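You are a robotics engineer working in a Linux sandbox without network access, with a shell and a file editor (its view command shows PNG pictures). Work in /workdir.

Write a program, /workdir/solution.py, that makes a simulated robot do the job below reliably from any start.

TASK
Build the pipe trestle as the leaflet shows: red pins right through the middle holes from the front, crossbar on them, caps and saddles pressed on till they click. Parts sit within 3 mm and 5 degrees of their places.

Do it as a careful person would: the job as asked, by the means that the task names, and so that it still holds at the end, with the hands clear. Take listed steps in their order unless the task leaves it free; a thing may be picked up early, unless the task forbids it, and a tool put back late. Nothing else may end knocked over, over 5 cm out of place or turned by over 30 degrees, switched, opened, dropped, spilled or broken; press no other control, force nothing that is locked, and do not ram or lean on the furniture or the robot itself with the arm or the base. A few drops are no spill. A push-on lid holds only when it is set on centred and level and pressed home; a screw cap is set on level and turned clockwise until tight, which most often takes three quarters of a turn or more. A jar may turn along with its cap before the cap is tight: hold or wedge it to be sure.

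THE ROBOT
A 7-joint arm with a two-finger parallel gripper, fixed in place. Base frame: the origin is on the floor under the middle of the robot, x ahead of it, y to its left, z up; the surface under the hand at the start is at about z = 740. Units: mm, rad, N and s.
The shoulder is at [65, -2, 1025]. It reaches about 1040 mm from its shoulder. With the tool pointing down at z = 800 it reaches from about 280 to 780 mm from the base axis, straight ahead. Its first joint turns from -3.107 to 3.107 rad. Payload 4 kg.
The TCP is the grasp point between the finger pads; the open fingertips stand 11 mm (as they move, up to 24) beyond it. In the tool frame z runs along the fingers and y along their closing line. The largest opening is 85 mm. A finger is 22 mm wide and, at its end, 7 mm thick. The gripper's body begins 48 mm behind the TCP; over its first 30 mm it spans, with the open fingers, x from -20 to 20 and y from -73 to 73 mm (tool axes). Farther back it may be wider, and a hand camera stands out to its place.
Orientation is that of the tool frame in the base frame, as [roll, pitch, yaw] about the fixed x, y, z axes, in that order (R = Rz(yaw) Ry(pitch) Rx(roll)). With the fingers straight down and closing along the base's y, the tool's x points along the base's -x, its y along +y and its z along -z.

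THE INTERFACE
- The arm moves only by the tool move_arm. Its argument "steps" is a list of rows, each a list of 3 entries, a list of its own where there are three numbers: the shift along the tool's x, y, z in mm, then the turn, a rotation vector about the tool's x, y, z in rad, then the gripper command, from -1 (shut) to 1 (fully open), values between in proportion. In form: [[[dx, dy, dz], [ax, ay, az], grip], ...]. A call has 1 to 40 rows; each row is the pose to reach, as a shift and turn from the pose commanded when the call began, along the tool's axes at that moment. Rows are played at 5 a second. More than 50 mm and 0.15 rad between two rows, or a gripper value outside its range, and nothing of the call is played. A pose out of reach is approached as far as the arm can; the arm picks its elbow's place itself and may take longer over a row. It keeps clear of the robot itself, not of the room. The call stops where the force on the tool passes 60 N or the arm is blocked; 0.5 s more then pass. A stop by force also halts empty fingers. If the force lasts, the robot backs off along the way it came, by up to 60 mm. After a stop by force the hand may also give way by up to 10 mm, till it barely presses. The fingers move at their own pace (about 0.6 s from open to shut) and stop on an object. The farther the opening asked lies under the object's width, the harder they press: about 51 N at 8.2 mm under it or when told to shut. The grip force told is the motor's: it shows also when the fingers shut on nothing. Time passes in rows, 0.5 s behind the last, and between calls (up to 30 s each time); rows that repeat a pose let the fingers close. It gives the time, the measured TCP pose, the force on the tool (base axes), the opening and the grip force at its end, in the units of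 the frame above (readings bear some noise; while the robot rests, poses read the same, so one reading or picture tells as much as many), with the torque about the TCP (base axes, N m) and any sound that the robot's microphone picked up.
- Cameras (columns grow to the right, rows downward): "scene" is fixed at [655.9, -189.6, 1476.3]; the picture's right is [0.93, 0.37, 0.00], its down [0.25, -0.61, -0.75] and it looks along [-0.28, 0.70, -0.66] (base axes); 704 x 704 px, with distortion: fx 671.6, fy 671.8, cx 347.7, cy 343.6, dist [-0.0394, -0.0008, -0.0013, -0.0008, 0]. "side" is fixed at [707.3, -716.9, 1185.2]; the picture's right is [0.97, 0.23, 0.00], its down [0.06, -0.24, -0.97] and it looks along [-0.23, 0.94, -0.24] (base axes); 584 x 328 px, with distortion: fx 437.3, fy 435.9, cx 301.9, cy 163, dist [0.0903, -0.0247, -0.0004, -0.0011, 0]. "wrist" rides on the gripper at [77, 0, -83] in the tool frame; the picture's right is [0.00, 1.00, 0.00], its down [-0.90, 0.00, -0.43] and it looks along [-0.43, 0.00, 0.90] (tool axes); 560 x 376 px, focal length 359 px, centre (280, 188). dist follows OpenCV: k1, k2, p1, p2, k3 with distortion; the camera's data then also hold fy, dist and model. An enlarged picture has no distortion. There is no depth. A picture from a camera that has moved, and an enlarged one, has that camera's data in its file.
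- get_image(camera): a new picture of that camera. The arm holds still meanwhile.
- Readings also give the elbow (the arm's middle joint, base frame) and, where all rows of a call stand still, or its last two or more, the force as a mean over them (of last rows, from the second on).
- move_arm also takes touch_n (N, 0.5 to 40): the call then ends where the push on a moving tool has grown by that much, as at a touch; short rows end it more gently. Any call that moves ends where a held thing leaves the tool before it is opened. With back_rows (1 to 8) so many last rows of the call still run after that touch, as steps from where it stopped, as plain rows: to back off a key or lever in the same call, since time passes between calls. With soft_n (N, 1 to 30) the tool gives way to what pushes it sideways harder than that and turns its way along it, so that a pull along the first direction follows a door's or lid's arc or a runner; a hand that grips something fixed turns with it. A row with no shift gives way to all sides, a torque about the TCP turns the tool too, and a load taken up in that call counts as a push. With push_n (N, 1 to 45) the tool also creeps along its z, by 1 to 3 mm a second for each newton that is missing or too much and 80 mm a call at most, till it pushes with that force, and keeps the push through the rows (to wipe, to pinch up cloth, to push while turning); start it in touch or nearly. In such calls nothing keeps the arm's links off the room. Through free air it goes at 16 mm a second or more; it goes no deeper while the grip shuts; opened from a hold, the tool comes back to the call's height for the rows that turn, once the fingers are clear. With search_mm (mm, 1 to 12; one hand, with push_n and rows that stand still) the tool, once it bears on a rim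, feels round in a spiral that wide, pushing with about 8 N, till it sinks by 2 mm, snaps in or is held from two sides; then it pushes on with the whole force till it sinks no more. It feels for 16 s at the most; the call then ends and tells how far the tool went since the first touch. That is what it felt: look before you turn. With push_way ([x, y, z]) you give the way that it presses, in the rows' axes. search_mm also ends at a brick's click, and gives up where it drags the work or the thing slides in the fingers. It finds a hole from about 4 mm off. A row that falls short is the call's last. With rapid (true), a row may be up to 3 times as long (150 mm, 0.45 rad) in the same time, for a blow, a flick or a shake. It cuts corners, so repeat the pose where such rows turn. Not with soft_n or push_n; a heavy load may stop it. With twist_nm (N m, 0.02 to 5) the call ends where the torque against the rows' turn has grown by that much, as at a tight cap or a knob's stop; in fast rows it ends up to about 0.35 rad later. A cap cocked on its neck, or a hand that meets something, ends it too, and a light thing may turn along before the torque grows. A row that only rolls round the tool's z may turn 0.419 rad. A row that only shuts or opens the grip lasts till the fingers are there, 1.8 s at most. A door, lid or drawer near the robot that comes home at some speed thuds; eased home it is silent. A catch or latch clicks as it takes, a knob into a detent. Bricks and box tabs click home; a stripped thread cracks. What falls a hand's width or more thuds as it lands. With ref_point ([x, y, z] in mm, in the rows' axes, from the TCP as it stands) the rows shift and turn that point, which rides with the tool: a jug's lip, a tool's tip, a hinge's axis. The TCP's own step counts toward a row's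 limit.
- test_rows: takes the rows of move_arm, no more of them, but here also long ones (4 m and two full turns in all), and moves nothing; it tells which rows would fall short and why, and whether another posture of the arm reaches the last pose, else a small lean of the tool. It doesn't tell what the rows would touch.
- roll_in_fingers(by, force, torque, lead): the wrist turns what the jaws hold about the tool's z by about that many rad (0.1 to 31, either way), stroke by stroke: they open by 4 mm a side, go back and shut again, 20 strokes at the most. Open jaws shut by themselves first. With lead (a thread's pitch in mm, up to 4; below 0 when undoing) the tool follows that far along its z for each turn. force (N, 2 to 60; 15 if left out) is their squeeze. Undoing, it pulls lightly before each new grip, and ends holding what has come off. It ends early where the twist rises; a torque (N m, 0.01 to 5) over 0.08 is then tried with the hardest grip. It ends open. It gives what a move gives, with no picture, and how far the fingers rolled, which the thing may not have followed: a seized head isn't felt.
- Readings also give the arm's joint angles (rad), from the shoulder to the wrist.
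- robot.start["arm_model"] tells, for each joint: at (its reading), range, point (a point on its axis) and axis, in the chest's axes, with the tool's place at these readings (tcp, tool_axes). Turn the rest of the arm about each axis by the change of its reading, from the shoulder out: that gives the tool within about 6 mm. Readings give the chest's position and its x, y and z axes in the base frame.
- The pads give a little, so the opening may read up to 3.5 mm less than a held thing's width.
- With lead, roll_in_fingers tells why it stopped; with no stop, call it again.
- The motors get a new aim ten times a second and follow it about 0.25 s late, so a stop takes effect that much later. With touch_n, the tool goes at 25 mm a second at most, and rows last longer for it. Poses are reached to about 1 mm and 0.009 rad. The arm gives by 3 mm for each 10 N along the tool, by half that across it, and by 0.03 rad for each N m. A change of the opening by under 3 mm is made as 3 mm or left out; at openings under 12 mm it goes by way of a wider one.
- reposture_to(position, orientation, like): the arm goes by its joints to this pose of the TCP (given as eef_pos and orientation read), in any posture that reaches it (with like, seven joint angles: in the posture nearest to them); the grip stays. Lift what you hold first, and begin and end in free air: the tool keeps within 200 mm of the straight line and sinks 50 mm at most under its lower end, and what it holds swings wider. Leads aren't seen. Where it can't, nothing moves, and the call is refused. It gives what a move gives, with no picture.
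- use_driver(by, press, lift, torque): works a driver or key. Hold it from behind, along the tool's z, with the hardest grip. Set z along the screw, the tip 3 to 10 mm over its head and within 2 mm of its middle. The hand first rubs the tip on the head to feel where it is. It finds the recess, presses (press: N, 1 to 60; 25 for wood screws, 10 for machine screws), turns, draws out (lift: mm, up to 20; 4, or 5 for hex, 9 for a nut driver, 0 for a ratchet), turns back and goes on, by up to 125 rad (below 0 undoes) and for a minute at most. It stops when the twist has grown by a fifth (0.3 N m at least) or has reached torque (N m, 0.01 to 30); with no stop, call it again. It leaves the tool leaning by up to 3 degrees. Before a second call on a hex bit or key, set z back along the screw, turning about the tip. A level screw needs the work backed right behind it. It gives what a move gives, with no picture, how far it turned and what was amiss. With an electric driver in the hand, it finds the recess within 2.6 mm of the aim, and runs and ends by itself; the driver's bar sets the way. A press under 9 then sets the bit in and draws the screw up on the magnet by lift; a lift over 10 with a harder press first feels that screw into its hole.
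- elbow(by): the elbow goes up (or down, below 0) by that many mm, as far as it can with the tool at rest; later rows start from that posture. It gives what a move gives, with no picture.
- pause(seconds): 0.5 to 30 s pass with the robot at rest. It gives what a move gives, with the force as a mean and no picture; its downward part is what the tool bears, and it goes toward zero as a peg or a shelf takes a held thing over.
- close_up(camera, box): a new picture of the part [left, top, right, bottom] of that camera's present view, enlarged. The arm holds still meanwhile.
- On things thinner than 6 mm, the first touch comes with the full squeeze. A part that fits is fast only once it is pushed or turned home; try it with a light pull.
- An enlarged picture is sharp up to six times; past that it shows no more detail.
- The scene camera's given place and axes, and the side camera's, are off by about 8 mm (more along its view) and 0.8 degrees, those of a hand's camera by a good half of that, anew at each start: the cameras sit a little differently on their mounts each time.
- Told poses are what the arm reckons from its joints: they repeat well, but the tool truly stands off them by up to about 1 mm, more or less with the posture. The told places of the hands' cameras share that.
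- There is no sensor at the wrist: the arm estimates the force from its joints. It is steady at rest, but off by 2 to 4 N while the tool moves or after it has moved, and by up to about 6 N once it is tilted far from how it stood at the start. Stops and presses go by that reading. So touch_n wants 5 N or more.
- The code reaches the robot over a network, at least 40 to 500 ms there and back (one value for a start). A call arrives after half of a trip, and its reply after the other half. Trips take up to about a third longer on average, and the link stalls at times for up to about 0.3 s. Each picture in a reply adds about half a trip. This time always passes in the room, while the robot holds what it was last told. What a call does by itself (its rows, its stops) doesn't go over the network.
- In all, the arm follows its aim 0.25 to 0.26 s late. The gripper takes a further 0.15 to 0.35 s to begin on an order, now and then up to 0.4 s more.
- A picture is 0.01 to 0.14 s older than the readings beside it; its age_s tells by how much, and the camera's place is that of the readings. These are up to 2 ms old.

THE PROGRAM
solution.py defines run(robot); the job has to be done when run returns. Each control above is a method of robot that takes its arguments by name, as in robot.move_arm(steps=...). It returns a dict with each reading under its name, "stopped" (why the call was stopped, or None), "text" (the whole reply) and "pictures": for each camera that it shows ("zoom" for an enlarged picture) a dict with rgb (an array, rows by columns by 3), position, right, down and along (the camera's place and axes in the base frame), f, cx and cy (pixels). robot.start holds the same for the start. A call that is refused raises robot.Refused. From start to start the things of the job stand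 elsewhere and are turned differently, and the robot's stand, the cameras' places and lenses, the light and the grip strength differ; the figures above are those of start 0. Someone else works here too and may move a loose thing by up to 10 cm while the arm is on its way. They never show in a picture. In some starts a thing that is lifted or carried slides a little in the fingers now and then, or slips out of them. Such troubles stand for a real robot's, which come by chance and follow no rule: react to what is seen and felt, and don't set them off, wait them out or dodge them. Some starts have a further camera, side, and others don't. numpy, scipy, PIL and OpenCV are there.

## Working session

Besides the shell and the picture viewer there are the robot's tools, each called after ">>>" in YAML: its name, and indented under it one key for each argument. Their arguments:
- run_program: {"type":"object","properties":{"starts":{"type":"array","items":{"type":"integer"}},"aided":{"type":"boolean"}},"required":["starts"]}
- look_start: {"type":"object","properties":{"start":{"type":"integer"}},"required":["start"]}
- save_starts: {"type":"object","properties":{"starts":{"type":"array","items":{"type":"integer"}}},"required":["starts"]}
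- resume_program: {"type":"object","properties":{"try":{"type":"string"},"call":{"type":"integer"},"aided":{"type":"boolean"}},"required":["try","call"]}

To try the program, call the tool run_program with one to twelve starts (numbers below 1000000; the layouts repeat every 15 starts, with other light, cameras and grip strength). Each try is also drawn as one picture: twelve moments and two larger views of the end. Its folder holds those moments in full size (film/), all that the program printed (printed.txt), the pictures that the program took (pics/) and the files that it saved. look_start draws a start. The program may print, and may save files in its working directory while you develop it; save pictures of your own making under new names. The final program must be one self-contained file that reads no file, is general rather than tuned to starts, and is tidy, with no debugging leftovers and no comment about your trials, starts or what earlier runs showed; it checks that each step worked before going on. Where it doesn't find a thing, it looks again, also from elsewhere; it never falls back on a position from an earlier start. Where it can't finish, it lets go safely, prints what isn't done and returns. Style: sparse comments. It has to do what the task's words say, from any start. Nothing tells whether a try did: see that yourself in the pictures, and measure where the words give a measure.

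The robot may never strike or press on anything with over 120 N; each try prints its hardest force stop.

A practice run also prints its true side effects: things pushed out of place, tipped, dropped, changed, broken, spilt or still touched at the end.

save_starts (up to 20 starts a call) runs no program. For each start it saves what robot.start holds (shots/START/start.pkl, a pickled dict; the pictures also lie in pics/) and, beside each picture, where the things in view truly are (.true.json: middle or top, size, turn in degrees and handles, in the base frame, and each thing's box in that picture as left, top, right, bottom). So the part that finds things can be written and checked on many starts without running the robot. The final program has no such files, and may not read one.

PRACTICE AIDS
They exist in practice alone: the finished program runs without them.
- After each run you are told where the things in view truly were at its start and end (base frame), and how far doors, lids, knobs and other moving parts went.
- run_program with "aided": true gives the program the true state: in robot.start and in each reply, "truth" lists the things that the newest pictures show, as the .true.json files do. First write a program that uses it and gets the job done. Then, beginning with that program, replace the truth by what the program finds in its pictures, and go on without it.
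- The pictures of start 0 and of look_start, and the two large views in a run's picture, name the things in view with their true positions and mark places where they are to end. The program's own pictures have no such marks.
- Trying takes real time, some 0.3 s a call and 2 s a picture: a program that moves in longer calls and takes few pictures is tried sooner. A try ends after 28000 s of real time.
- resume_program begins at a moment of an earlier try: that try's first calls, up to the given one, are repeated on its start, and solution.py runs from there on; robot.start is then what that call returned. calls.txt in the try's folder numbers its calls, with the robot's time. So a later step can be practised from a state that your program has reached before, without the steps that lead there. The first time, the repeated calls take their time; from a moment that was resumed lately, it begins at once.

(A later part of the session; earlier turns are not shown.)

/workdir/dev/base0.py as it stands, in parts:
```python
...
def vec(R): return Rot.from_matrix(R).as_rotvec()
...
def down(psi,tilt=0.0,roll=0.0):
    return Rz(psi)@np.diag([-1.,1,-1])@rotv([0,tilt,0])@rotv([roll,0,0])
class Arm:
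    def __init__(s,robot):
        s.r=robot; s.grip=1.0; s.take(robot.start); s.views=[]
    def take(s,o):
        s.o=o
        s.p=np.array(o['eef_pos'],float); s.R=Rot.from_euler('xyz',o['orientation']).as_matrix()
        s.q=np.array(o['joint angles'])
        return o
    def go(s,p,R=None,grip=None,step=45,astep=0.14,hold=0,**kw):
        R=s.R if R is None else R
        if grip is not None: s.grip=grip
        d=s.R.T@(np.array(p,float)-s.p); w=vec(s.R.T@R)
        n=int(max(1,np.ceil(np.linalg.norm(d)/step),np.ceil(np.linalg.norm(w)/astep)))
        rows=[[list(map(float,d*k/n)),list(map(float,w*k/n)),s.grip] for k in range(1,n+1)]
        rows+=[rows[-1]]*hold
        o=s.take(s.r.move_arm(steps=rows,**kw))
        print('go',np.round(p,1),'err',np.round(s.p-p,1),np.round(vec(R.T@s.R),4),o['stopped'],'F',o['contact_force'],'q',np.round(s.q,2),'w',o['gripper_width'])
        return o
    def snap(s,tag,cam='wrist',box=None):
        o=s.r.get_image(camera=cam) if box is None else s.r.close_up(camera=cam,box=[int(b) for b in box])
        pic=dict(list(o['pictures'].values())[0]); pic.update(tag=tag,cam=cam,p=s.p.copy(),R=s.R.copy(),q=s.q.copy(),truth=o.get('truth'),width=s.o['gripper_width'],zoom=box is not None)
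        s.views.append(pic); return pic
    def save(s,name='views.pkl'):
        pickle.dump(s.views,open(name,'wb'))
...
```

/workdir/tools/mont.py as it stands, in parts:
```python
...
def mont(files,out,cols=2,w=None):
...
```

View /tmp/a.png

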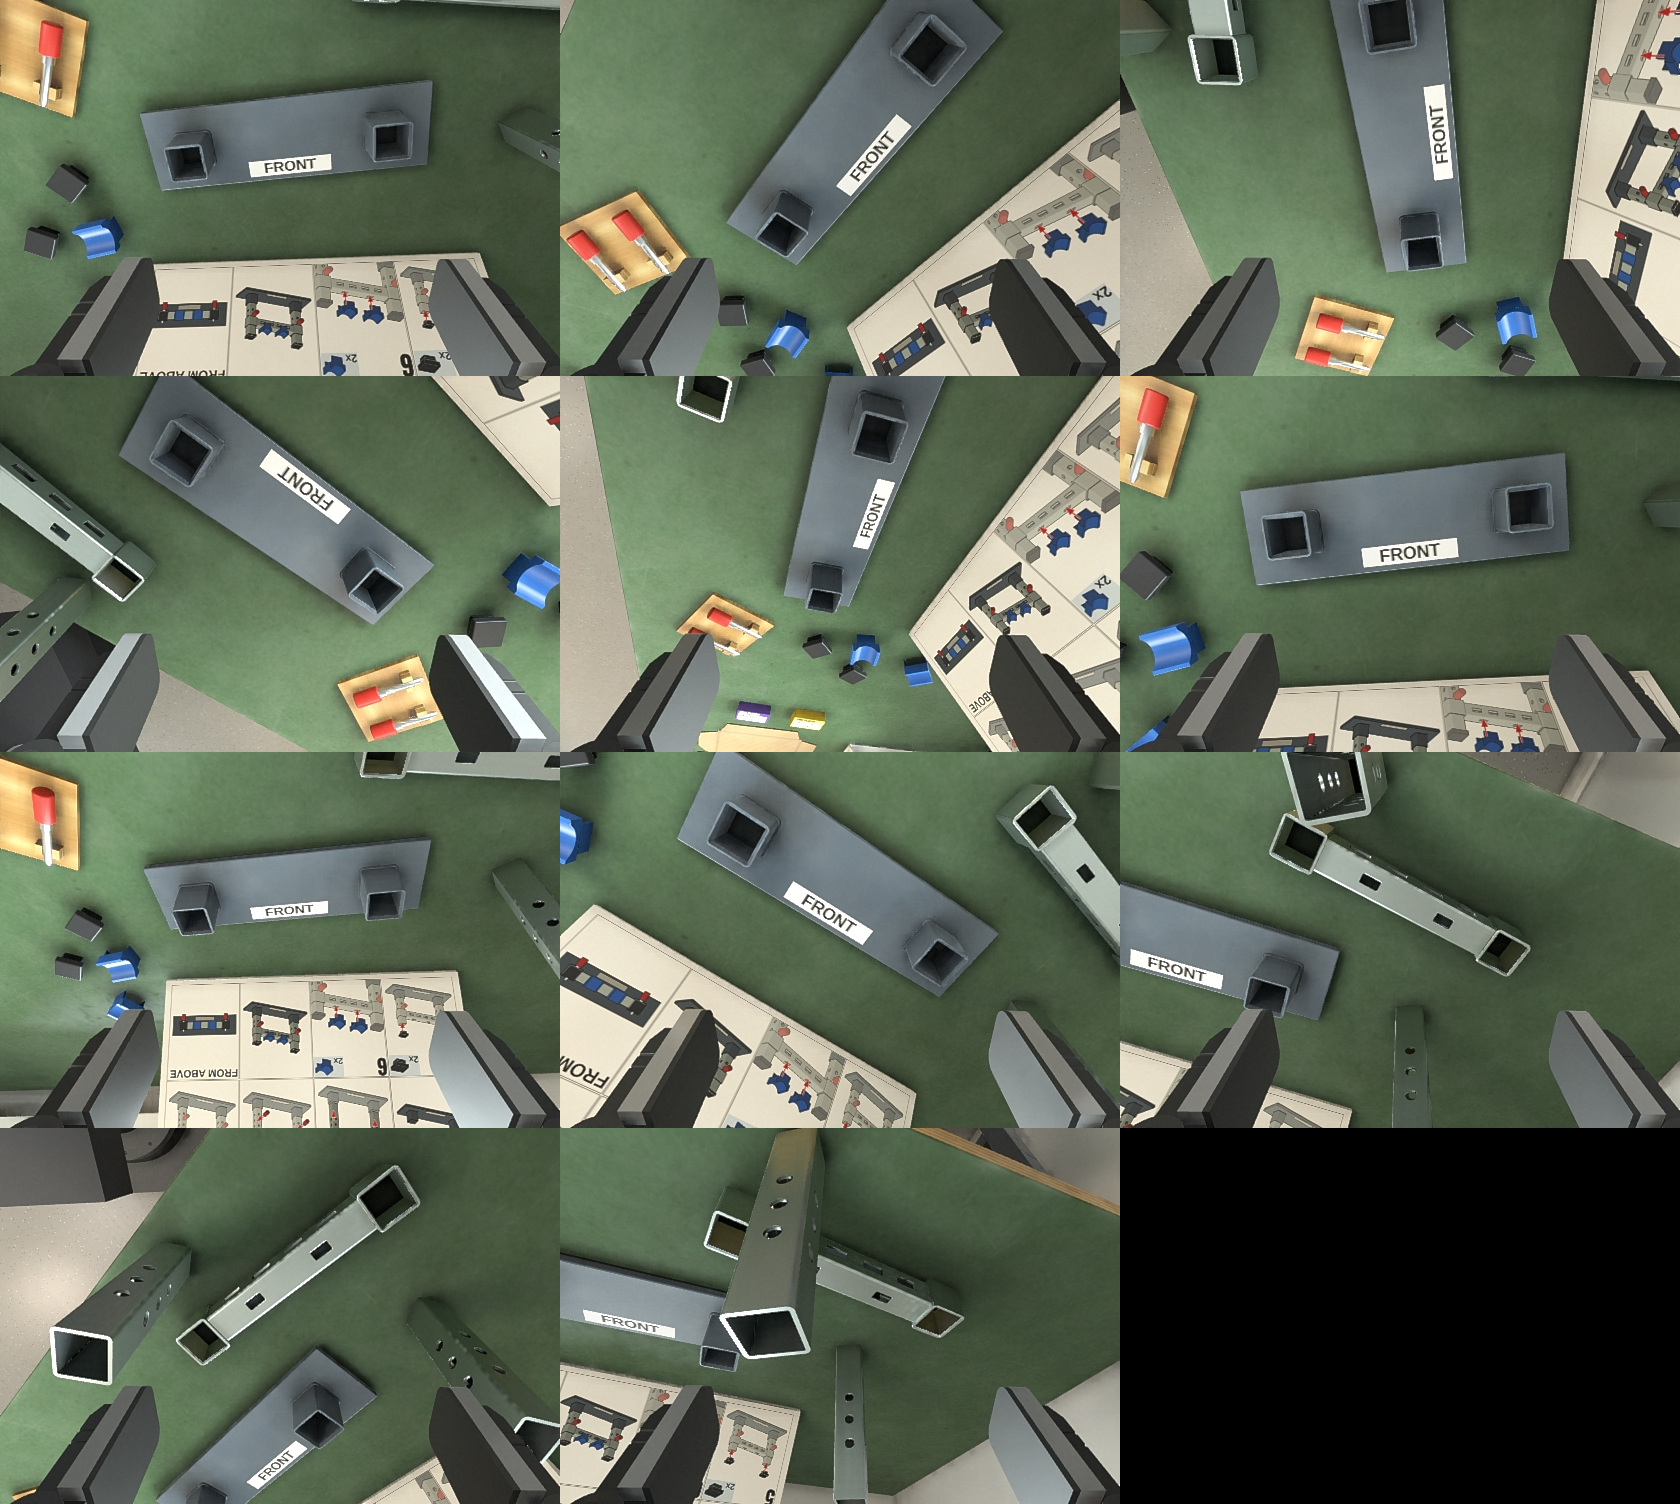

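View /tmp/b.png

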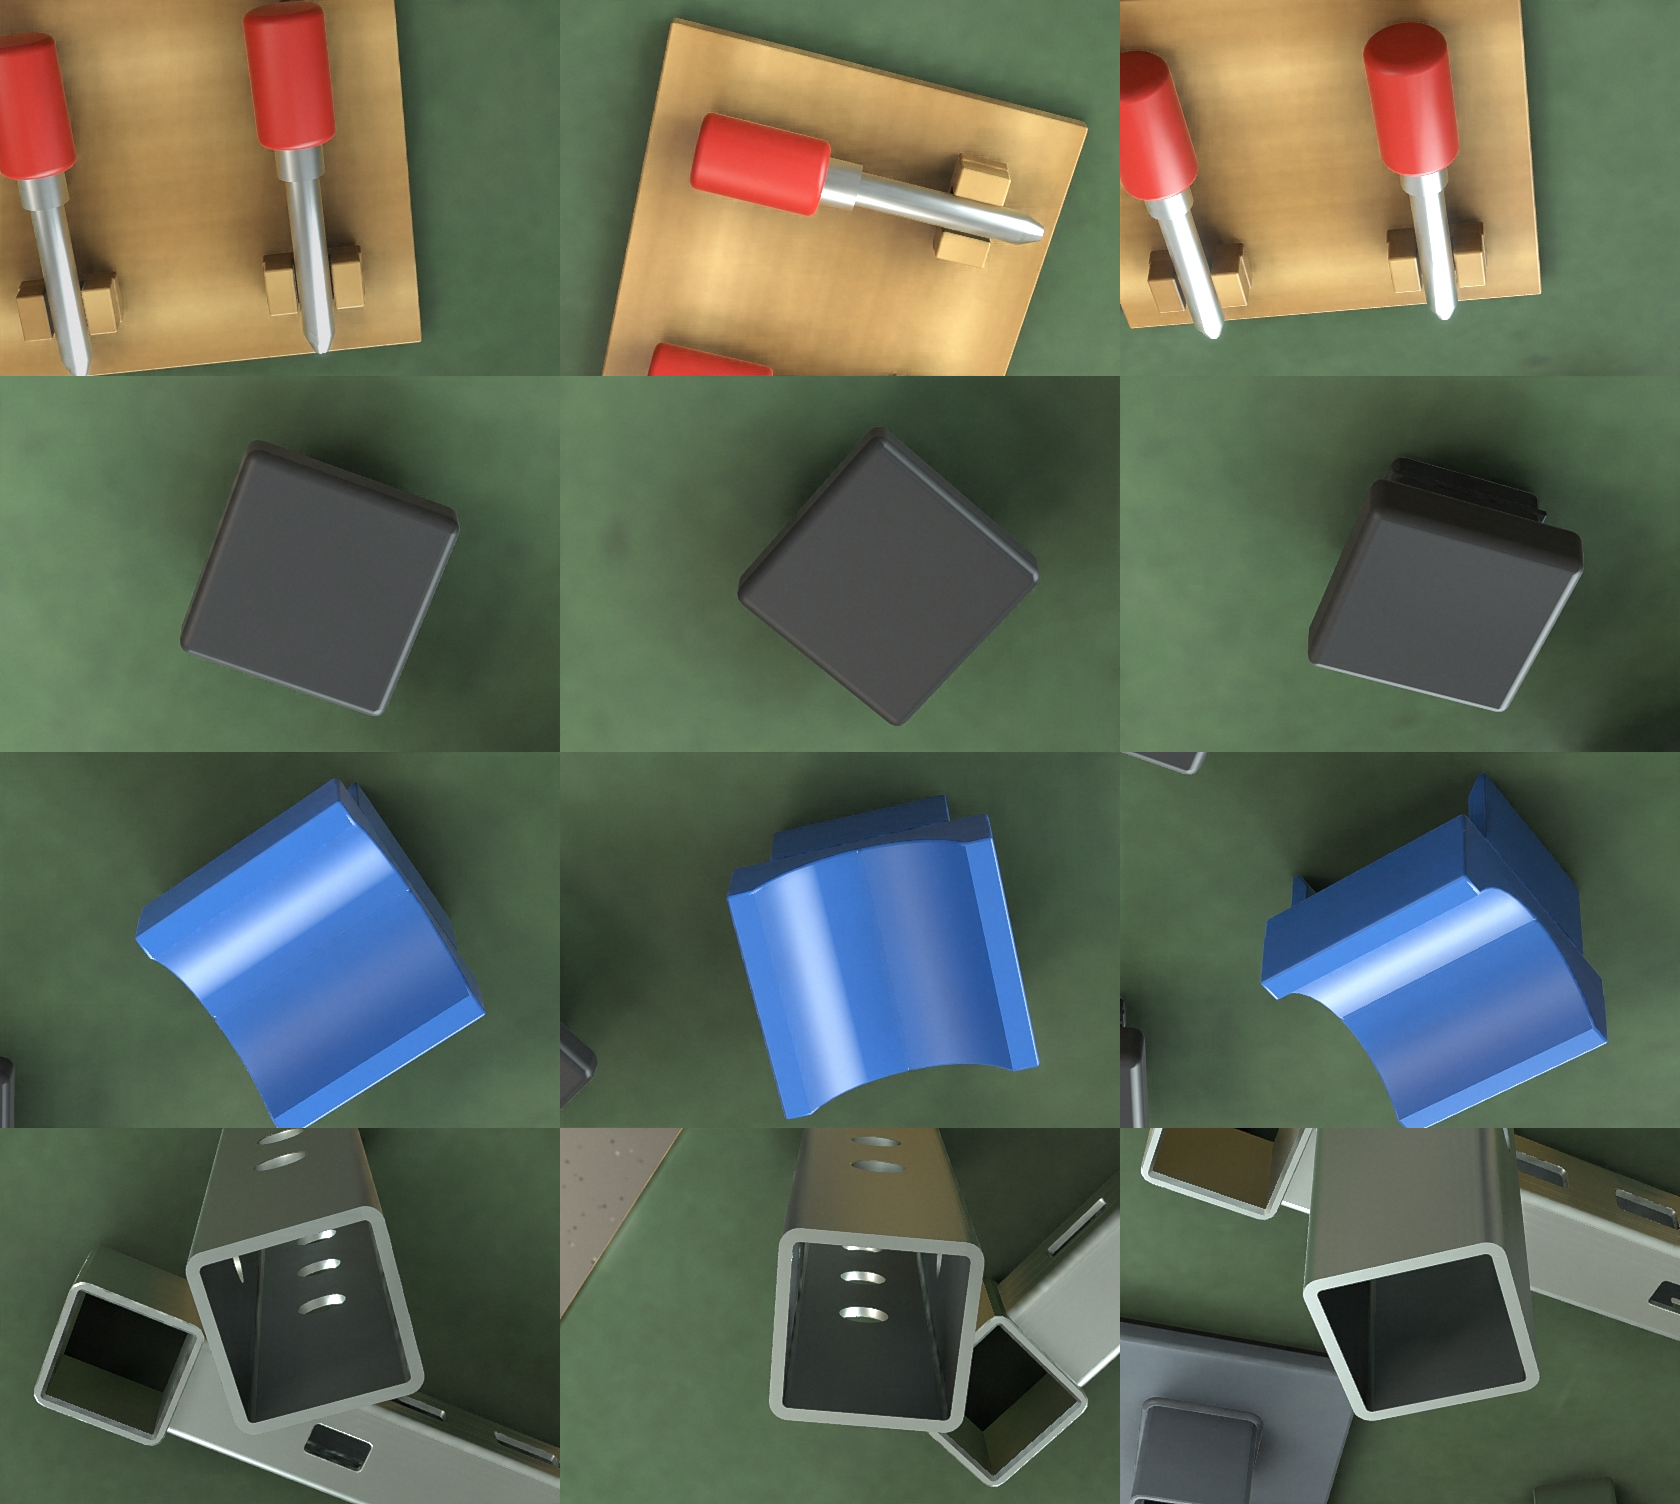

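```bash
cd /workdir; cat > dev/meas.py <<'E'
import numpy as np, pickle, cv2, sys
from scipy.spatial.transform import Rotation as Rot
from scipy.optimize import least_squares
from scipy.ndimage import map_coordinates
sys.path.insert(0,'/workdir/tools'); from mont import mont
np.set_printoptions(precision=3,suppress=True,linewidth=170)
def rotv(v): return Rot.from_rotvec(v).as_matrix()
def Rz(a): return rotv([0,0,a])
def cam(v,c):
    R=np.c_[v['right'],v['down'],v['along']]; u,_,w=np.linalg.svd(R); R=u@w
    return v['position']+R@c[:3], R@rotv(c[3:6]/100)
def proj(v,c,X):
    C,R=cam(v,c); Y=(X-C)@R
    f=v['f']*(1+(c[6]/100 if len(c)>6 else 0))
    return np.c_[v['cx']-.5+f*Y[:,0]/Y[:,2],v['cy']-.5+f*Y[:,1]/Y[:,2]]
def seg(a,b,n,trim=0.12):
    a=np.array(a,float);b=np.array(b,float); t=np.linspace(trim,1-trim,n)[:,None]
    return a+(b-a)*t, np.tile((b-a)/np.linalg.norm(b-a),(n,1))
def rect(cx,cy,z,w,h,n,m=None,trim=.12):
    c=[(cx-w/2,cy-h/2,z),(cx+w/2,cy-h/2,z),(cx+w/2,cy+h/2,z),(cx-w/2,cy+h/2,z)]
    S=[seg(c[i],c[(i+1)%4],n if i%2==0 else (m or n),trim) for i in range(4)]
    return np.vstack([s[0] for s in S]),np.vstack([s[1] for s in S])
def measure(v,uv,nrm,rad,pol):
    s=np.arange(-rad-1,rad+1.01,.25); tan=np.c_[-nrm[:,1],nrm[:,0]]
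    pts=uv[:,None,None]+s[None,:,None,None]*nrm[:,None,None]+np.arange(-2,3.)[None,None,:,None]*tan[:,None,None]
    im=v['rgb'].astype(np.float32)
    p=np.stack([map_coordinates(im[...,k],[pts[...,1],pts[...,0]],order=1,mode='nearest').mean(2) for k in range(3)],-1)
    g=p[:,6:]-p[:,:-6]; s=s[3:-3]
    m=np.where(pol[:,None]==0,np.linalg.norm(g,axis=2),pol[:,None]*g.sum(2)/1.7)
    m=np.maximum(m,0); k=(m*np.exp(-.5*(s/(rad*.8))**2)).argmax(1); k=np.clip(k,3,len(s)-4); i=np.arange(len(uv))
    w=np.stack([m[i,k+j] for j in range(-3,4)],1); w=np.maximum(w-.6*w.max(1,keepdims=True),0)+1e-6
    off=s[k]+.25*(w*np.arange(-3,4)).sum(1)/w.sum(1)
    H,W=im.shape[:2]; ok=(uv[:,0]>4)&(uv[:,0]<W-5)&(uv[:,1]>4)&(uv[:,1]<H-5)&(m[i,k]>12)
    return uv+off[:,None]*nrm, ok
def fit(views,model,x0,rads,free=None,prior=None):
    # model(x,view)-> world pts, tangents, polarity, ok, cal
    x=np.array(x0,float); free=list(range(len(x))) if free is None else free
    for rad in rads:
        obs=[]
        for v in views:
            P,D,pol,vis,c=model(x,v); uv=proj(v,c,P); t=proj(v,c,P+D*.1)-uv; t/=np.linalg.norm(t,axis=1)[:,None]
            n=np.c_[t[:,1],-t[:,0]]; sc=max(1,v['f']/359.4)**.7
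            q,ok=measure(v,uv,n,rad*sc,pol); obs.append((q,n,ok&vis))
        def res(y,sep=False):
            z=x.copy(); z[free]=y; out=[]
            for v,(q,n,ok) in zip(views,obs):
                P,D,pol,vis,c=model(z,v); out.append(((proj(v,c,P)-q)*n).sum(1)[ok]/max(1,v['f']/359.4)**.7)
            return out if sep else np.concatenate(out+[(y-np.array(x0)[free])*.02])
        r=least_squares(res,x[free],loss='cauchy',f_scale=max(.25,rad/5)); x[free]=r.x
    return x,res(r.x,True)
def draw(v,P,c,scale=2,crop=True):
    uv=proj(v,c,P); im=cv2.resize(np.ascontiguousarray(v['rgb'][:,:,::-1]),None,fx=scale,fy=scale,interpolation=cv2.INTER_CUBIC)
    for u in (uv+.5)*scale-.5: cv2.circle(im,(int(round(u[0]*4)),int(round(u[1]*4))),4,(255,0,255),-1,cv2.LINE_AA,2)
    return im
E
cat > /tmp/m1.py <<'E'
import sys; sys.path.insert(0,'/workdir/dev')
from meas import *
V=pickle.load(open('/workdir/runs/003_start4/views.pkl','rb'))
F=[v for v in V if v['tag']=='foot']
names='c0 c1 c2 r0 r1 r2 df x y yaw z0 lw lh ly sin zs pw ph zp sx'.split()
def model(x,v):
    c=x[:7]; X,Y,yaw,z0,lw,lh,ly,si,zs,pw,ph,zp,sx=x[7:]
    parts=[(rect(0,ly,z0,lw,lh,16,5),1),(rect(-sx,0,zs,si,si,7),-1),(rect(sx,0,zs,si,si,7),-1),(rect(0,0,zp,pw,ph,20,8),0)]
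    P=np.vstack([p[0][0] for p in parts]);D=np.vstack([p[0][1] for p in parts]);pol=np.concatenate([np.full(len(p[0][0]),p[1]) for p in parts])
    R=Rz(np.radians(yaw)); P=P@R.T+[X,Y,740]; D=D@R.T
    out=np.cross(D,[0,0,1]); vis=(pol!=0)|(((v['position']-P)*out).sum(1)<0)
    return P,D,pol,vis,c
x0=[0,0,0,0,0,0,0,451,326,136,14,80,20,-29,33,54,300,90,13,100]
x,r=fit(F,model,x0,[10,8,5,3],free=[0,1,2,3,4,5,7,8,9,10,13])
x,r=fit(F,model,x,[3,2,1.5,1.5],free=[i for i in range(20) if i!=6])
print(dict(zip(names,np.round(x,2).tolist()))); print([np.round(np.median(abs(k)),2) for k in r])
x2,r=fit(F,model,x,[1.5,1.5])
print(dict(zip(names,np.round(x2,2).tolist()))); print([np.round(np.median(abs(k)),2) for k in r])
ims=[]
for v in F[1:7:2]+F[6:7]:
    P,D,pol,vis,c=model(x,v); ims.append(draw(v,P[vis],c,1.5))
mont(ims,'/tmp/a.png',2)
for v in V[:3]:
    print('mount',v['R'].T@(v['position']-v['p']), v['R'].T@(cam(v,x[:7])[0]-v['p']))
E
python3 /tmp/m1.py
```

```text
{'c0': -2.83, 'c1': 0.62, 'c2': 6.55, 'r0': 0.17, 'r1': -1.03, 'r2': 0.21, 'df': 0.0, 'x': 452.9, 'y': 325.51, 'yaw': 136.13, 'z0': 13.47, 'lw': 90.25, 'lh': 18.36, 'ly': -29.73, 'sin': 33.84, 'zs': 55.37, 'pw': 299.04, 'ph': 89.53, 'zp': 12.6, 'sx': 99.94}
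[np.float64(0.11), np.float64(0.14), np.float64(0.12), np.float64(0.06), np.float64(0.08), np.float64(0.15), np.float64(0.29), np.float64(0.11)]
{'c0': -3.09, 'c1': 0.98, 'c2': 6.75, 'r0': 0.18, 'r1': -0.97, 'r2': 0.07, 'df': -0.97, 'x': 452.89, 'y': 325.45, 'yaw': 136.23, 'z0': 13.1, 'lw': 91.16, 'lh': 18.54, 'ly': -30.04, 'sin': 34.15, 'zs': 55.6, 'pw': 301.83, 'ph': 90.33, 'zp': 12.44, 'sx': 100.75}
[np.float64(0.12), np.float64(0.13), np.float64(0.11), np.float64(0.07), np.float64(0.11), np.float64(0.13), np.float64(0.29), np.float64(0.09)]
mount [ 76.291  -0.6   -83.101] [ 72.914  -3.464 -77.475]
mount [ 75.258  -0.551 -83.549] [ 71.871  -3.379 -77.91 ]
mount [ 75.544   0.636 -83.35 ] [ 72.14   -2.18  -77.715]
```

View /tmp/a.png

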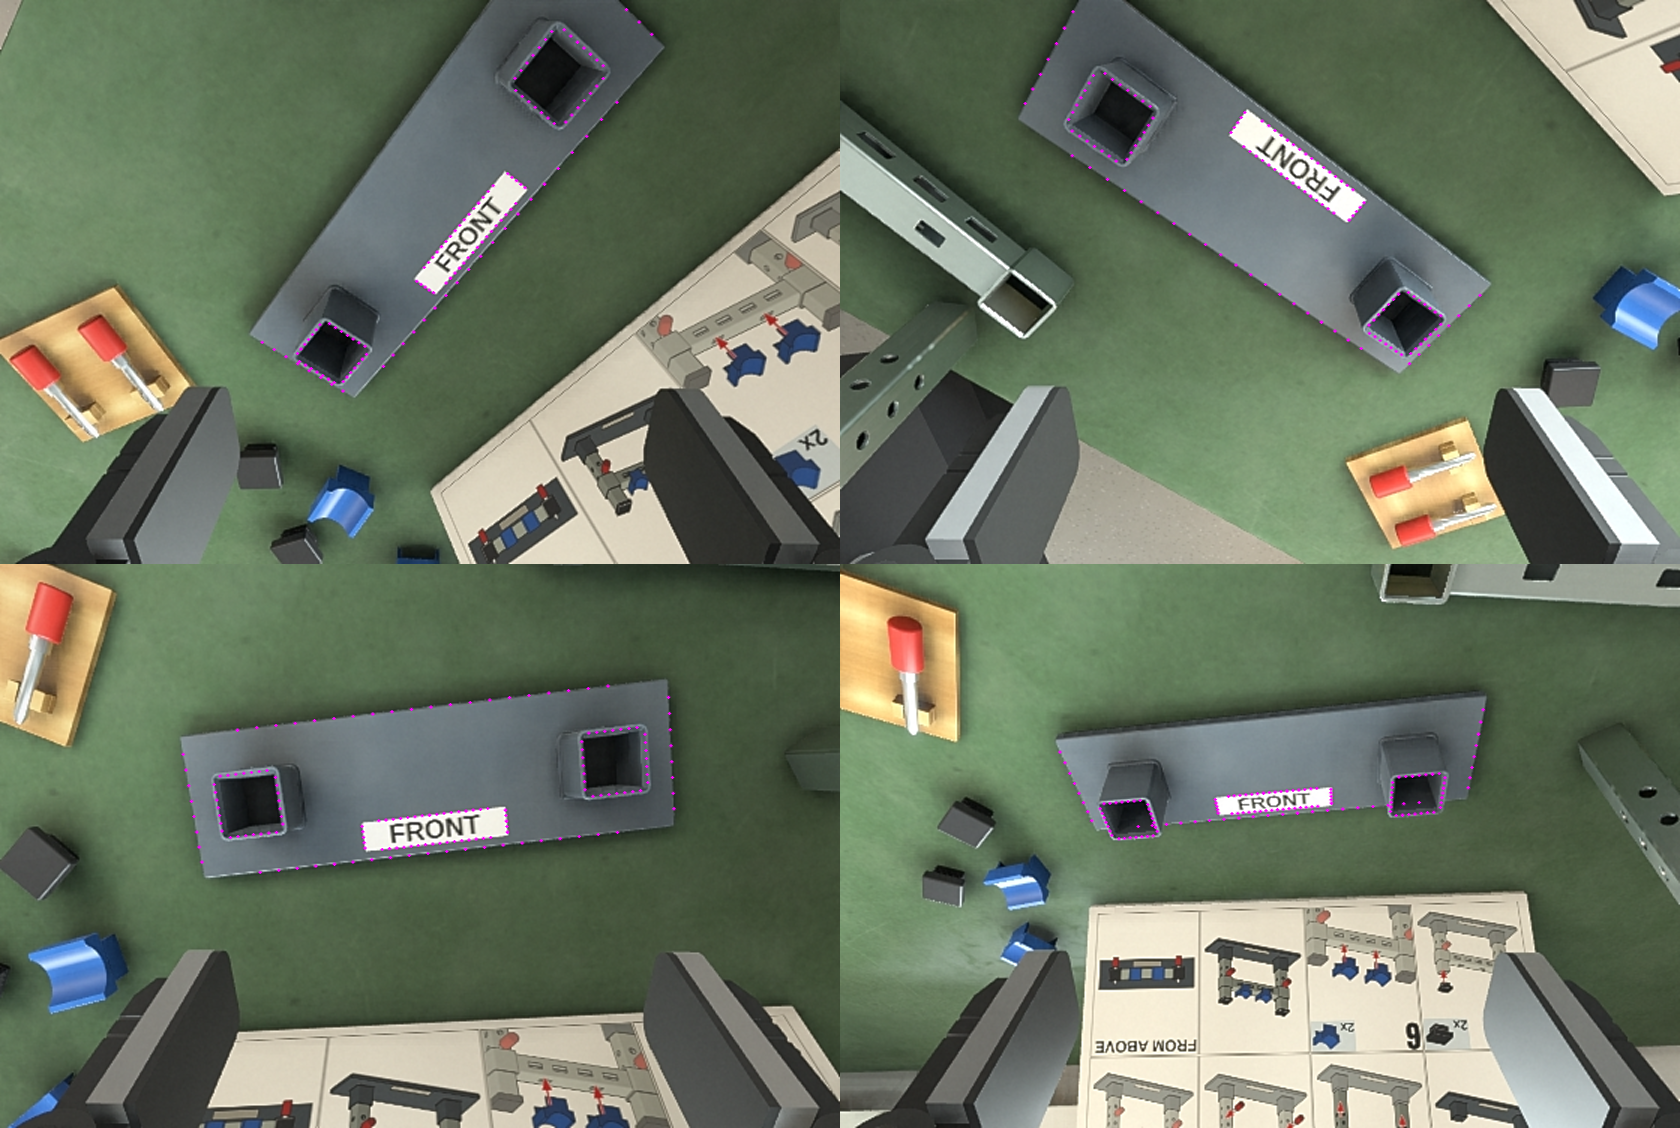

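```bash
cd /workdir; cat dev/base0.py > solution.py; cat >> solution.py <<'E'
def run(robot):
    np.set_printoptions(precision=4,suppress=True,linewidth=170)
    a=Arm(robot); T=robot.start['truth']
    def mount(tag):
        pic=a.snap('x'); Rc=np.c_[pic['right'],pic['down'],pic['along']]
        print('  ',tag,'mount',np.round(a.R.T@(pic['position']-a.p),2),vec(a.R.T@Rc),'cam',pic['position'])
    for p,psi in [([450,330,1000],-1.2),([500,200,1000],-2.2),([400,300,1050],-1.6)]:
        R=down(psi)
        a.go(p,R); mount('after move')
        for k in range(2):
            a.take(robot.pause(seconds=0.5)); print('   pause',a.p-p,vec(R.T@a.R),a.o['contact_force'],a.o['moment']); mount('after pause')
        for k in range(3):
            a.go(p,R,hold=1)
        a.take(robot.pause(seconds=0.5)); print('   pause',a.p-p,vec(R.T@a.R))
    for k in range(8):
        a.take(robot.move_arm(steps=[[[0.3,0,0],[0,0,0],1]]*2)); print('small',a.p,vec(R.T@a.R))
    for k in range(8):
        a.take(robot.move_arm(steps=[[[-0.3,0,0],[0,0,0],1]]*2)); print('small',a.p,vec(R.T@a.R))
    for k in range(6):
        a.take(robot.move_arm(steps=[[[0,0,0],[0,0.003,0],1]]*2)); print('smallrot',a.p,vec(R.T@a.R))
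    for k in range(3):
        a.take(robot.move_arm(steps=[[[0,0,0],[0,0.0,0],1]]*2)); print('zero',a.p,vec(R.T@a.R))
    print(a.o['text'])
E
```

```text
(no output)
```

>>> run_program:
  starts: [4]
  aided: true

```text
start 4: the program ran to its end; ended at 58 s after 55 calls; force stops 0; side effects: none; picture: runs/004_start4/film.png
truly, at the start (base frame, mm): trestle foot middle [451.0, 326.0, 767.0], turned 136.0 degrees; sleeved crossbar middle [227.0, 370.0, 758.0], turned 127.0 degrees; trestle post middle [217.0, 266.0, 825.0], turned -104.0 degrees; locking pin middle [545.0, 99.0, 755.0], turned -72.0 degrees; trestle post middle [283.0, 506.0, 825.0], turned 162.0 degrees; locking pin middle [564.0, 42.0, 755.0], turned -72.0 degrees; post cap middle [648.0, 170.0, 750.0], turned 177.0 degrees; pipe saddle middle [687.0, 231.0, 755.0], turned 55.0 degrees; post cap middle [743.0, 181.0, 750.0], turned -73.0 degrees; pipe saddle middle [782.0, 281.0, 755.0], turned -10.0 degrees
truly, at the end (base frame, mm): trestle foot middle [451.0, 326.0, 767.0], turned 136.0 degrees; sleeved crossbar middle [227.0, 370.0, 758.0], turned 127.0 degrees; trestle post middle [217.0, 266.0, 825.0], turned -104.0 degrees; locking pin middle [545.0, 99.0, 755.0], turned -72.0 degrees; trestle post middle [283.0, 506.0, 825.0], turned 162.0 degrees; locking pin middle [564.0, 42.0, 755.0], turned -72.0 degrees; post cap middle [648.0, 170.0, 750.0], turned 177.0 degrees; pipe saddle middle [687.0, 231.0, 755.0], turned 55.0 degrees; post cap middle [743.0, 181.0, 750.0], turned -73.0 degrees; pipe saddle middle [782.0, 281.0, 755.0], turned -10.0 degrees; leaflet middle [623.0, 521.0, 873.0], turned -47.0 degrees; pin rest middle [551.0,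 69.0, 748.0], turned -72.0 degrees
0.2] [ 0.0004 -0.     -0.0034] [0.5, 1.8, -0.3] [0.0, 0.03, -0.21]
   after pause mount [ 76.46   1.29 -83.9 ] [-0.3501 -0.3483  1.542 ] cam [ 402.8  375.8 1133.7]
go [ 400  300 1050] err [ 0.3 -0.1  0.3] [ 0.0004 -0.     -0.0034] None F [-0.3, 0.7, 0.1] q [ 0.99  0.36  0.4   1.42 -0.14  1.39  0.96] w 85.3
go [ 400  300 1050] err [ 0.2 -0.1  0.4] [0.0004 0.     0.0056] None F [0.6, 1.1, 0.1] q [ 0.99  0.36  0.4   1.42 -0.14  1.39  0.95] w 85.3
go [ 400  300 1050] err [-0.8 -0.3 -0.6] [-0.0006  0.     -0.0024] None F [1.4, 0.3, -1.4] q [ 1.    0.36  0.4   1.43 -0.14  1.38  0.96] w 85.3
   pause [-0.8 -0.3 -0.5] [-0.0006  0.     -0.0024]
small [ 399.1  300.9 1049.2] [-0.0006  0.     -0.0024]
small [ 399.1  300.8 1049.2] [-0.0006  0.     -0.0024]
small [ 399.1  300.8 1049.2] [-0.0006  0.     -0.0024]
small [ 399.1  300.8 1049.2] [-0.0006  0.     -0.0024]
small [ 400.2  301.7 1049.2] [-0.0006  0.     -0.0024]
small [ 400.2  301.7 1049.3] [-0.0006  0.     -0.0024]
small [ 400.2  301.7 1049.3] [-0.0006  0.     -0.0024]
small [ 400.2  302.9 1049.4] [-0.0006  0.     -0.0024]
small [ 400.2  302.9 1049.4] [-0.0006  0.     -0.0024]
small [ 400.1  301.7 1049.6] [-0.0006  0.     -0.0024]
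small [ 400.1  301.8 1049.5] [-0.0006  0.     -0.0024]
small [ 400.1  301.8 1049.5] [-0.0006  0.     -0.0024]
small [ 399.9  301.1 1049.1] [-0.0006  0.     -0.0024]
small [ 399.9  301.1 1049. ] [-0.0006  0.     -0.0024]
small [ 399.8  300.1 1049.1] [-0.0006  0.     -0.0024]
small [ 399.7  300.2 1049.1] [-0.0006  0.     -0.0024]
smallrot [ 399.7  300.2 1049.1] [-0.0006  0.     -0.0024]
smallrot [ 399.7  300.1 1049.1] [ 0.0006  0.009  -0.0034]
smallrot [ 399.8  300.1 1049.1] [ 0.0006  0.009  -0.0034]
smallrot [ 399.8  300.1 1049.1] [ 0.0006  0.009  -0.0034]
smallrot [ 399.7  300.  1049.1] [ 0.0016  0.017  -0.0034]
smallrot [ 399.8  300.  1049.1] [ 0.0016  0.017  -0.0034]
zero [ 399.8  300.  1049.1] [ 0.0016  0.017  -0.0034]
zero [ 399.8  300.  1049.1] [ 0.0016  0.017  -0.0034]
zero [ 399.8  300.  1049.1] [ 0.0016  0.017  -0.0034]
time_s: 57.6
eef_pos: [399.8, 300.0, 1049.1]
orientation: [-3.14, -0.017, 1.545]
contact_force: [-0.2, 1.4, 0.0]
mean force: [-0.24, 1.27, 0.02]
moment: [-0.14, -0.01, -0.18]
gripper_width: 85.3
finger_force: 0.0
joint angles: [0.984, 0.351, 0.396, 1.438, -0.152, 1.37, 0.965]
elbow: [146.0, 118.8, 1419.0]
joints allow a turn about the tool's z of: [4.712, -2.269]
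chest position: [-0.2, 0.2, 1024.8]
chest axes: [[1.0, 0.0, 0.0], [0.0, 1.0, 0.0], [0.0, 0.0, 1.0]]
```

```bash
cd /workdir; cat $(ls -d runs/* | tail -1)/printed.txt | cut -c1-170
```

```text
go [ 450  330 1000] err [1.  0.1 0.1] [ 0.0016  0.005  -0.0004] None F [1.5, 0.9, -1.6] q [ 0.87  0.52  0.29  1.32 -0.15  1.32  1.37] w 85.3
   after move mount [ 76.08   0.67 -83.42] [-0.3517 -0.3485  1.5391] cam [ 424.3  400.9 1083.9]
   pause [0.2 0.1 0.3] [ 0.0006  0.005  -0.0044] [1.2, 0.8, -1.5] [-0.11, 0.24, -0.28]
   after pause mount [ 76.08   1.05 -83.52] [-0.3513 -0.3495  1.5412] cam [ 423.5  400.9 1084.2]
   pause [0.1 0.1 0.2] [ 0.0006  0.003  -0.0044] [1.1, 0.8, -1.6] [-0.11, 0.22, -0.28]
   after pause mount [ 75.87   1.15 -83.67] [-0.3497 -0.348   1.5414] cam [ 423.5  400.9 1084.1]
go [ 450  330 1000] err [0.1 0.1 0.2] [ 0.0036 -0.004   0.0046] None F [0.6, 1.1, -0.7] q [ 0.88  0.52  0.3   1.32 -0.15  1.32  1.36] w 85.3
go [ 450  330 1000] err [-0.2 -0.4 -0.1] [-0.0086  0.002   0.0046] None F [-0.2, 0.8, -0.1] q [ 0.88  0.51  0.29  1.34 -0.15  1.3   1.36] w 85.3
go [ 450  330 1000] err [ 0.4 -0.2 -0.8] [ 0.0016 -0.003  -0.0044] None F [1.4, 1.4, -0.5] q [ 0.87  0.52  0.29  1.32 -0.14  1.32  1.36] w 85.3
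   pause [ 0.4 -0.2 -0.5] [ 0.0016 -0.003  -0.0044]
go [ 500  200 1000] err [0.3 0.  0.2] [0.0066 0.002  0.0056] None F [0.9, 1.7, 0.0] q [ 0.77  0.48  0.55  1.44 -0.26  1.3   0.74] w 85.3
   after move mount [ 77.66   1.12 -83.45] [-0.3509 -0.347   1.5402] cam [ 547.6  261.4 1083.8]
   pause [0.3 0.5 0. ] [0.0056 0.002  0.0006] [0.9, 1.8, 0.2] [-0.29, 0.22, -0.24]
   after pause mount [ 77.53   1.43 -83.55] [-0.3506 -0.3481  1.5429] cam [ 547.4  261.9 1083.7]
   pause [0.3 0.5 0. ] [0.0056 0.002  0.0006] [0.8, 1.9, 0.1] [-0.3, 0.21, -0.25]
   after pause mount [ 77.53   1.43 -83.55] [-0.3506 -0.3481  1.5428] cam [ 547.4  261.9 1083.7]
go [ 500  200 1000] err [-0.6 -0.3  0.1] [-0.0006 -0.005   0.0006] None F [0.9, 1.2, -1.0] q [ 0.78  0.48  0.55  1.44 -0.25  1.3   0.74] w 85.3
go [ 500  200 1000] err [ 0.2 -0.3 -0.1] [-0.0006 -0.005   0.0006] None F [0.2, 1.4, -2.0] q [ 0.77  0.48  0.55  1.43 -0.25  1.3   0.74] w 85.3
go [ 500  200 1000] err [0.2 0.7 0.1] [-0.0016  0.007   0.0006] None F [1.9, 0.2, -0.4] q [ 0.77  0.48  0.55  1.44 -0.26  1.29  0.74] w 85.3
   pause [0.2 0.7 0.1] [-0.0016  0.007   0.0006]
go [ 400  300 1050] err [-0.7 -0.4  0. ] [0.0004 0.     0.0006] None F [0.4, 1.8, 0.2] q [ 1.    0.36  0.4   1.43 -0.14  1.39  0.95] w 85.3
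   after move mount [ 76.19   1.8  -83.6 ] [-0.3502 -0.3483  1.5434] cam [ 403.4  375.7 1133.6]
   pause [-0.5 -0.6 -0.2] [ 0.0004 -0.     -0.0034] [0.6, 1.8, -0.3] [0.0, 0.04, -0.21]
   after pause mount [ 76.46   1.29 -83.9 ] [-0.3501 -0.3483  1.542 ] cam [ 402.8  375.8 1133.7]
   pause [-0.5 -0.6 -0.2] [ 0.0004 -0.     -0.0034] [0.5, 1.8, -0.3] [0.0, 0.03, -0.21]
   after pause mount [ 76.46   1.29 -83.9 ] [-0.3501 -0.3483  1.542 ] cam [ 402.8  375.8 1133.7]
go [ 400  300 1050] err [ 0.3 -0.1  0.3] [ 0.0004 -0.     -0.0034] None F [-0.3, 0.7, 0.1] q [ 0.99  0.36  0.4   1.42 -0.14  1.39  0.96] w 85.3
go [ 400  300 1050] err [ 0.2 -0.1  0.4] [0.0004 0.     0.0056] None F [0.6, 1.1, 0.1] q [ 0.99  0.36  0.4   1.42 -0.14  1.39  0.95] w 85.3
go [ 400  300 1050] err [-0.8 -0.3 -0.6] [-0.0006  0.     -0.0024] None F [1.4, 0.3, -1.4] q [ 1.    0.36  0.4   1.43 -0.14  1.38  0.96] w 85.3
   pause [-0.8 -0.3 -0.5] [-0.0006  0.     -0.0024]
small [ 399.1  300.9 1049.2] [-0.0006  0.     -0.0024]
small [ 399.1  300.8 1049.2] [-0.0006  0.     -0.0024]
small [ 399.1  300.8 1049.2] [-0.0006  0.     -0.0024]
small [ 399.1  300.8 1049.2] [-0.0006  0.     -0.0024]
small [ 400.2  301.7 1049.2] [-0.0006  0.     -0.0024]
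small [ 400.2  301.7 1049.3] [-0.0006  0.     -0.0024]
small [ 400.2  301.7 1049.3] [-0.0006  0.     -0.0024]
small [ 400.2  302.9 1049.4] [-0.0006  0.     -0.0024]
small [ 400.2  302.9 1049.4] [-0.0006  0.     -0.0024]
small [ 400.1  301.7 1049.6] [-0.0006  0.     -0.0024]
small [ 400.1  301.8 1049.5] [-0.0006  0.     -0.0024]
small [ 400.1  301.8 1049.5] [-0.0006  0.     -0.0024]
small [ 399.9  301.1 1049.1] [-0.0006  0.     -0.0024]
small [ 399.9  301.1 1049. ] [-0.0006  0.     -0.0024]
small [ 399.8  300.1 1049.1] [-0.0006  0.     -0.0024]
small [ 399.7  300.2 1049.1] [-0.0006  0.     -0.0024]
smallrot [ 399.7  300.2 1049.1] [-0.0006  0.     -0.0024]
smallrot [ 399.7  300.1 1049.1] [ 0.0006  0.009  -0.0034]
smallrot [ 399.8  300.1 1049.1] [ 0.0006  0.009  -0.0034]
smallrot [ 399.8  300.1 1049.1] [ 0.0006  0.009  -0.0034]
smallrot [ 399.7  300.  1049.1] [ 0.0016  0.017  -0.0034]
smallrot [ 399.8  300.  1049.1] [ 0.0016  0.017  -0.0034]
zero [ 399.8  300.  1049.1] [ 0.0016  0.017  -0.0034]
zero [ 399.8  300.  1049.1] [ 0.0016  0.017  -0.0034]
zero [ 399.8  300.  1049.1] [ 0.0016  0.017  -0.0034]
time_s: 57.6
eef_pos: [399.8, 300.0, 1049.1]
orientation: [-3.14, -0.017, 1.545]
contact_force: [-0.2, 1.4, 0.0]
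mean force: [-0.24, 1.27, 0.02]
moment: [-0.14, -0.01, -0.18]
gripper_width: 85.3
finger_force: 0.0
joint angles: [0.984, 0.351, 0.396, 1.438, -0.152, 1.37, 0.965]
elbow: [146.0, 118.8, 1419.0]
joints allow a turn about the tool's z of: [4.712, -2.269]
chest position: [-0.2, 0.2, 1024.8]
chest axes: [[1.0, 0.0, 0.0], [0.0, 1.0, 0.0], [0.0, 0.0, 1.0]]
```

```bash
cd /workdir; python3 - <<'E'
s=open('dev/base0.py').read()
s=s.replace("s.take(robot.start); s.views=[]","s.take(robot.start); s.views=[]; s.cp=s.p.copy(); s.cR=s.R.copy()")
s=s.replace("R=s.R if R is None else R","R=s.cR if R is None else R")
s=s.replace("d=s.R.T@(np.array(p,float)-s.p); w=vec(s.R.T@R)","d=s.cR.T@(np.array(p,float)-s.cp); w=vec(s.cR.T@R)")
s=s.replace("        print('go'","        s.cp,s.cR=(np.array(p,float),R) if not o['stopped'] else (s.p.copy(),s.R.copy())\n        print('go'")
open('dev/base0.py','w').write(s)
E
cat dev/base0.py > solution.py; cat >> solution.py <<'E'
def run(robot):
    np.set_printoptions(precision=4,suppress=True,linewidth=170)
    a=Arm(robot); T=robot.start['truth']
    get=lambda n:[t for t in T if t['name']==n]
    def look(tag,c,psi,dist,tilt=0.0,roll=0):
        c=np.array(c,float); R=down(psi,tilt,roll)
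        cam=c-dist*(R@np.array([-0.32,0,0.947]))
        p=cam-R@np.array([77,0,-83.]); p[2]=max(p[2],960)
        a.go(p,R,hold=3)
        pic=a.snap(tag)
    f=get('trestle foot')[0]; az=np.arctan2(f['centre'][1],f['centre'][0]-60)
    a.go(a.p+[0,0,30],down(az-0.9))
    for dpsi,tilt,dist,roll in [(-0.9,0,400,0),(-0.9,0,330,0),(-0.9,-.3,400,0),(-1.6,0,330,0),(-1.6,0,400,.3),(-1.6,0,400,-.3),(-2.4,0,330,0),(-2.4,0,450,0),(-3.2,0,330,0),(-3.2,0.3,400,0),(-3.2,-0.2,400,0),(-4,0,330,0),(-4,0,450,0),(-4.7,0,330,0),(-4.7,0,400,.3),(-4.7,0,400,-.3),(-5.4,0,400,0),(-5.4,0,330,0),(-5.4,-.3,400,0)]:
        look('foot',f['centre'],az+dpsi,dist,tilt,roll)
    a.save()
E
```

```text
(no output)
```

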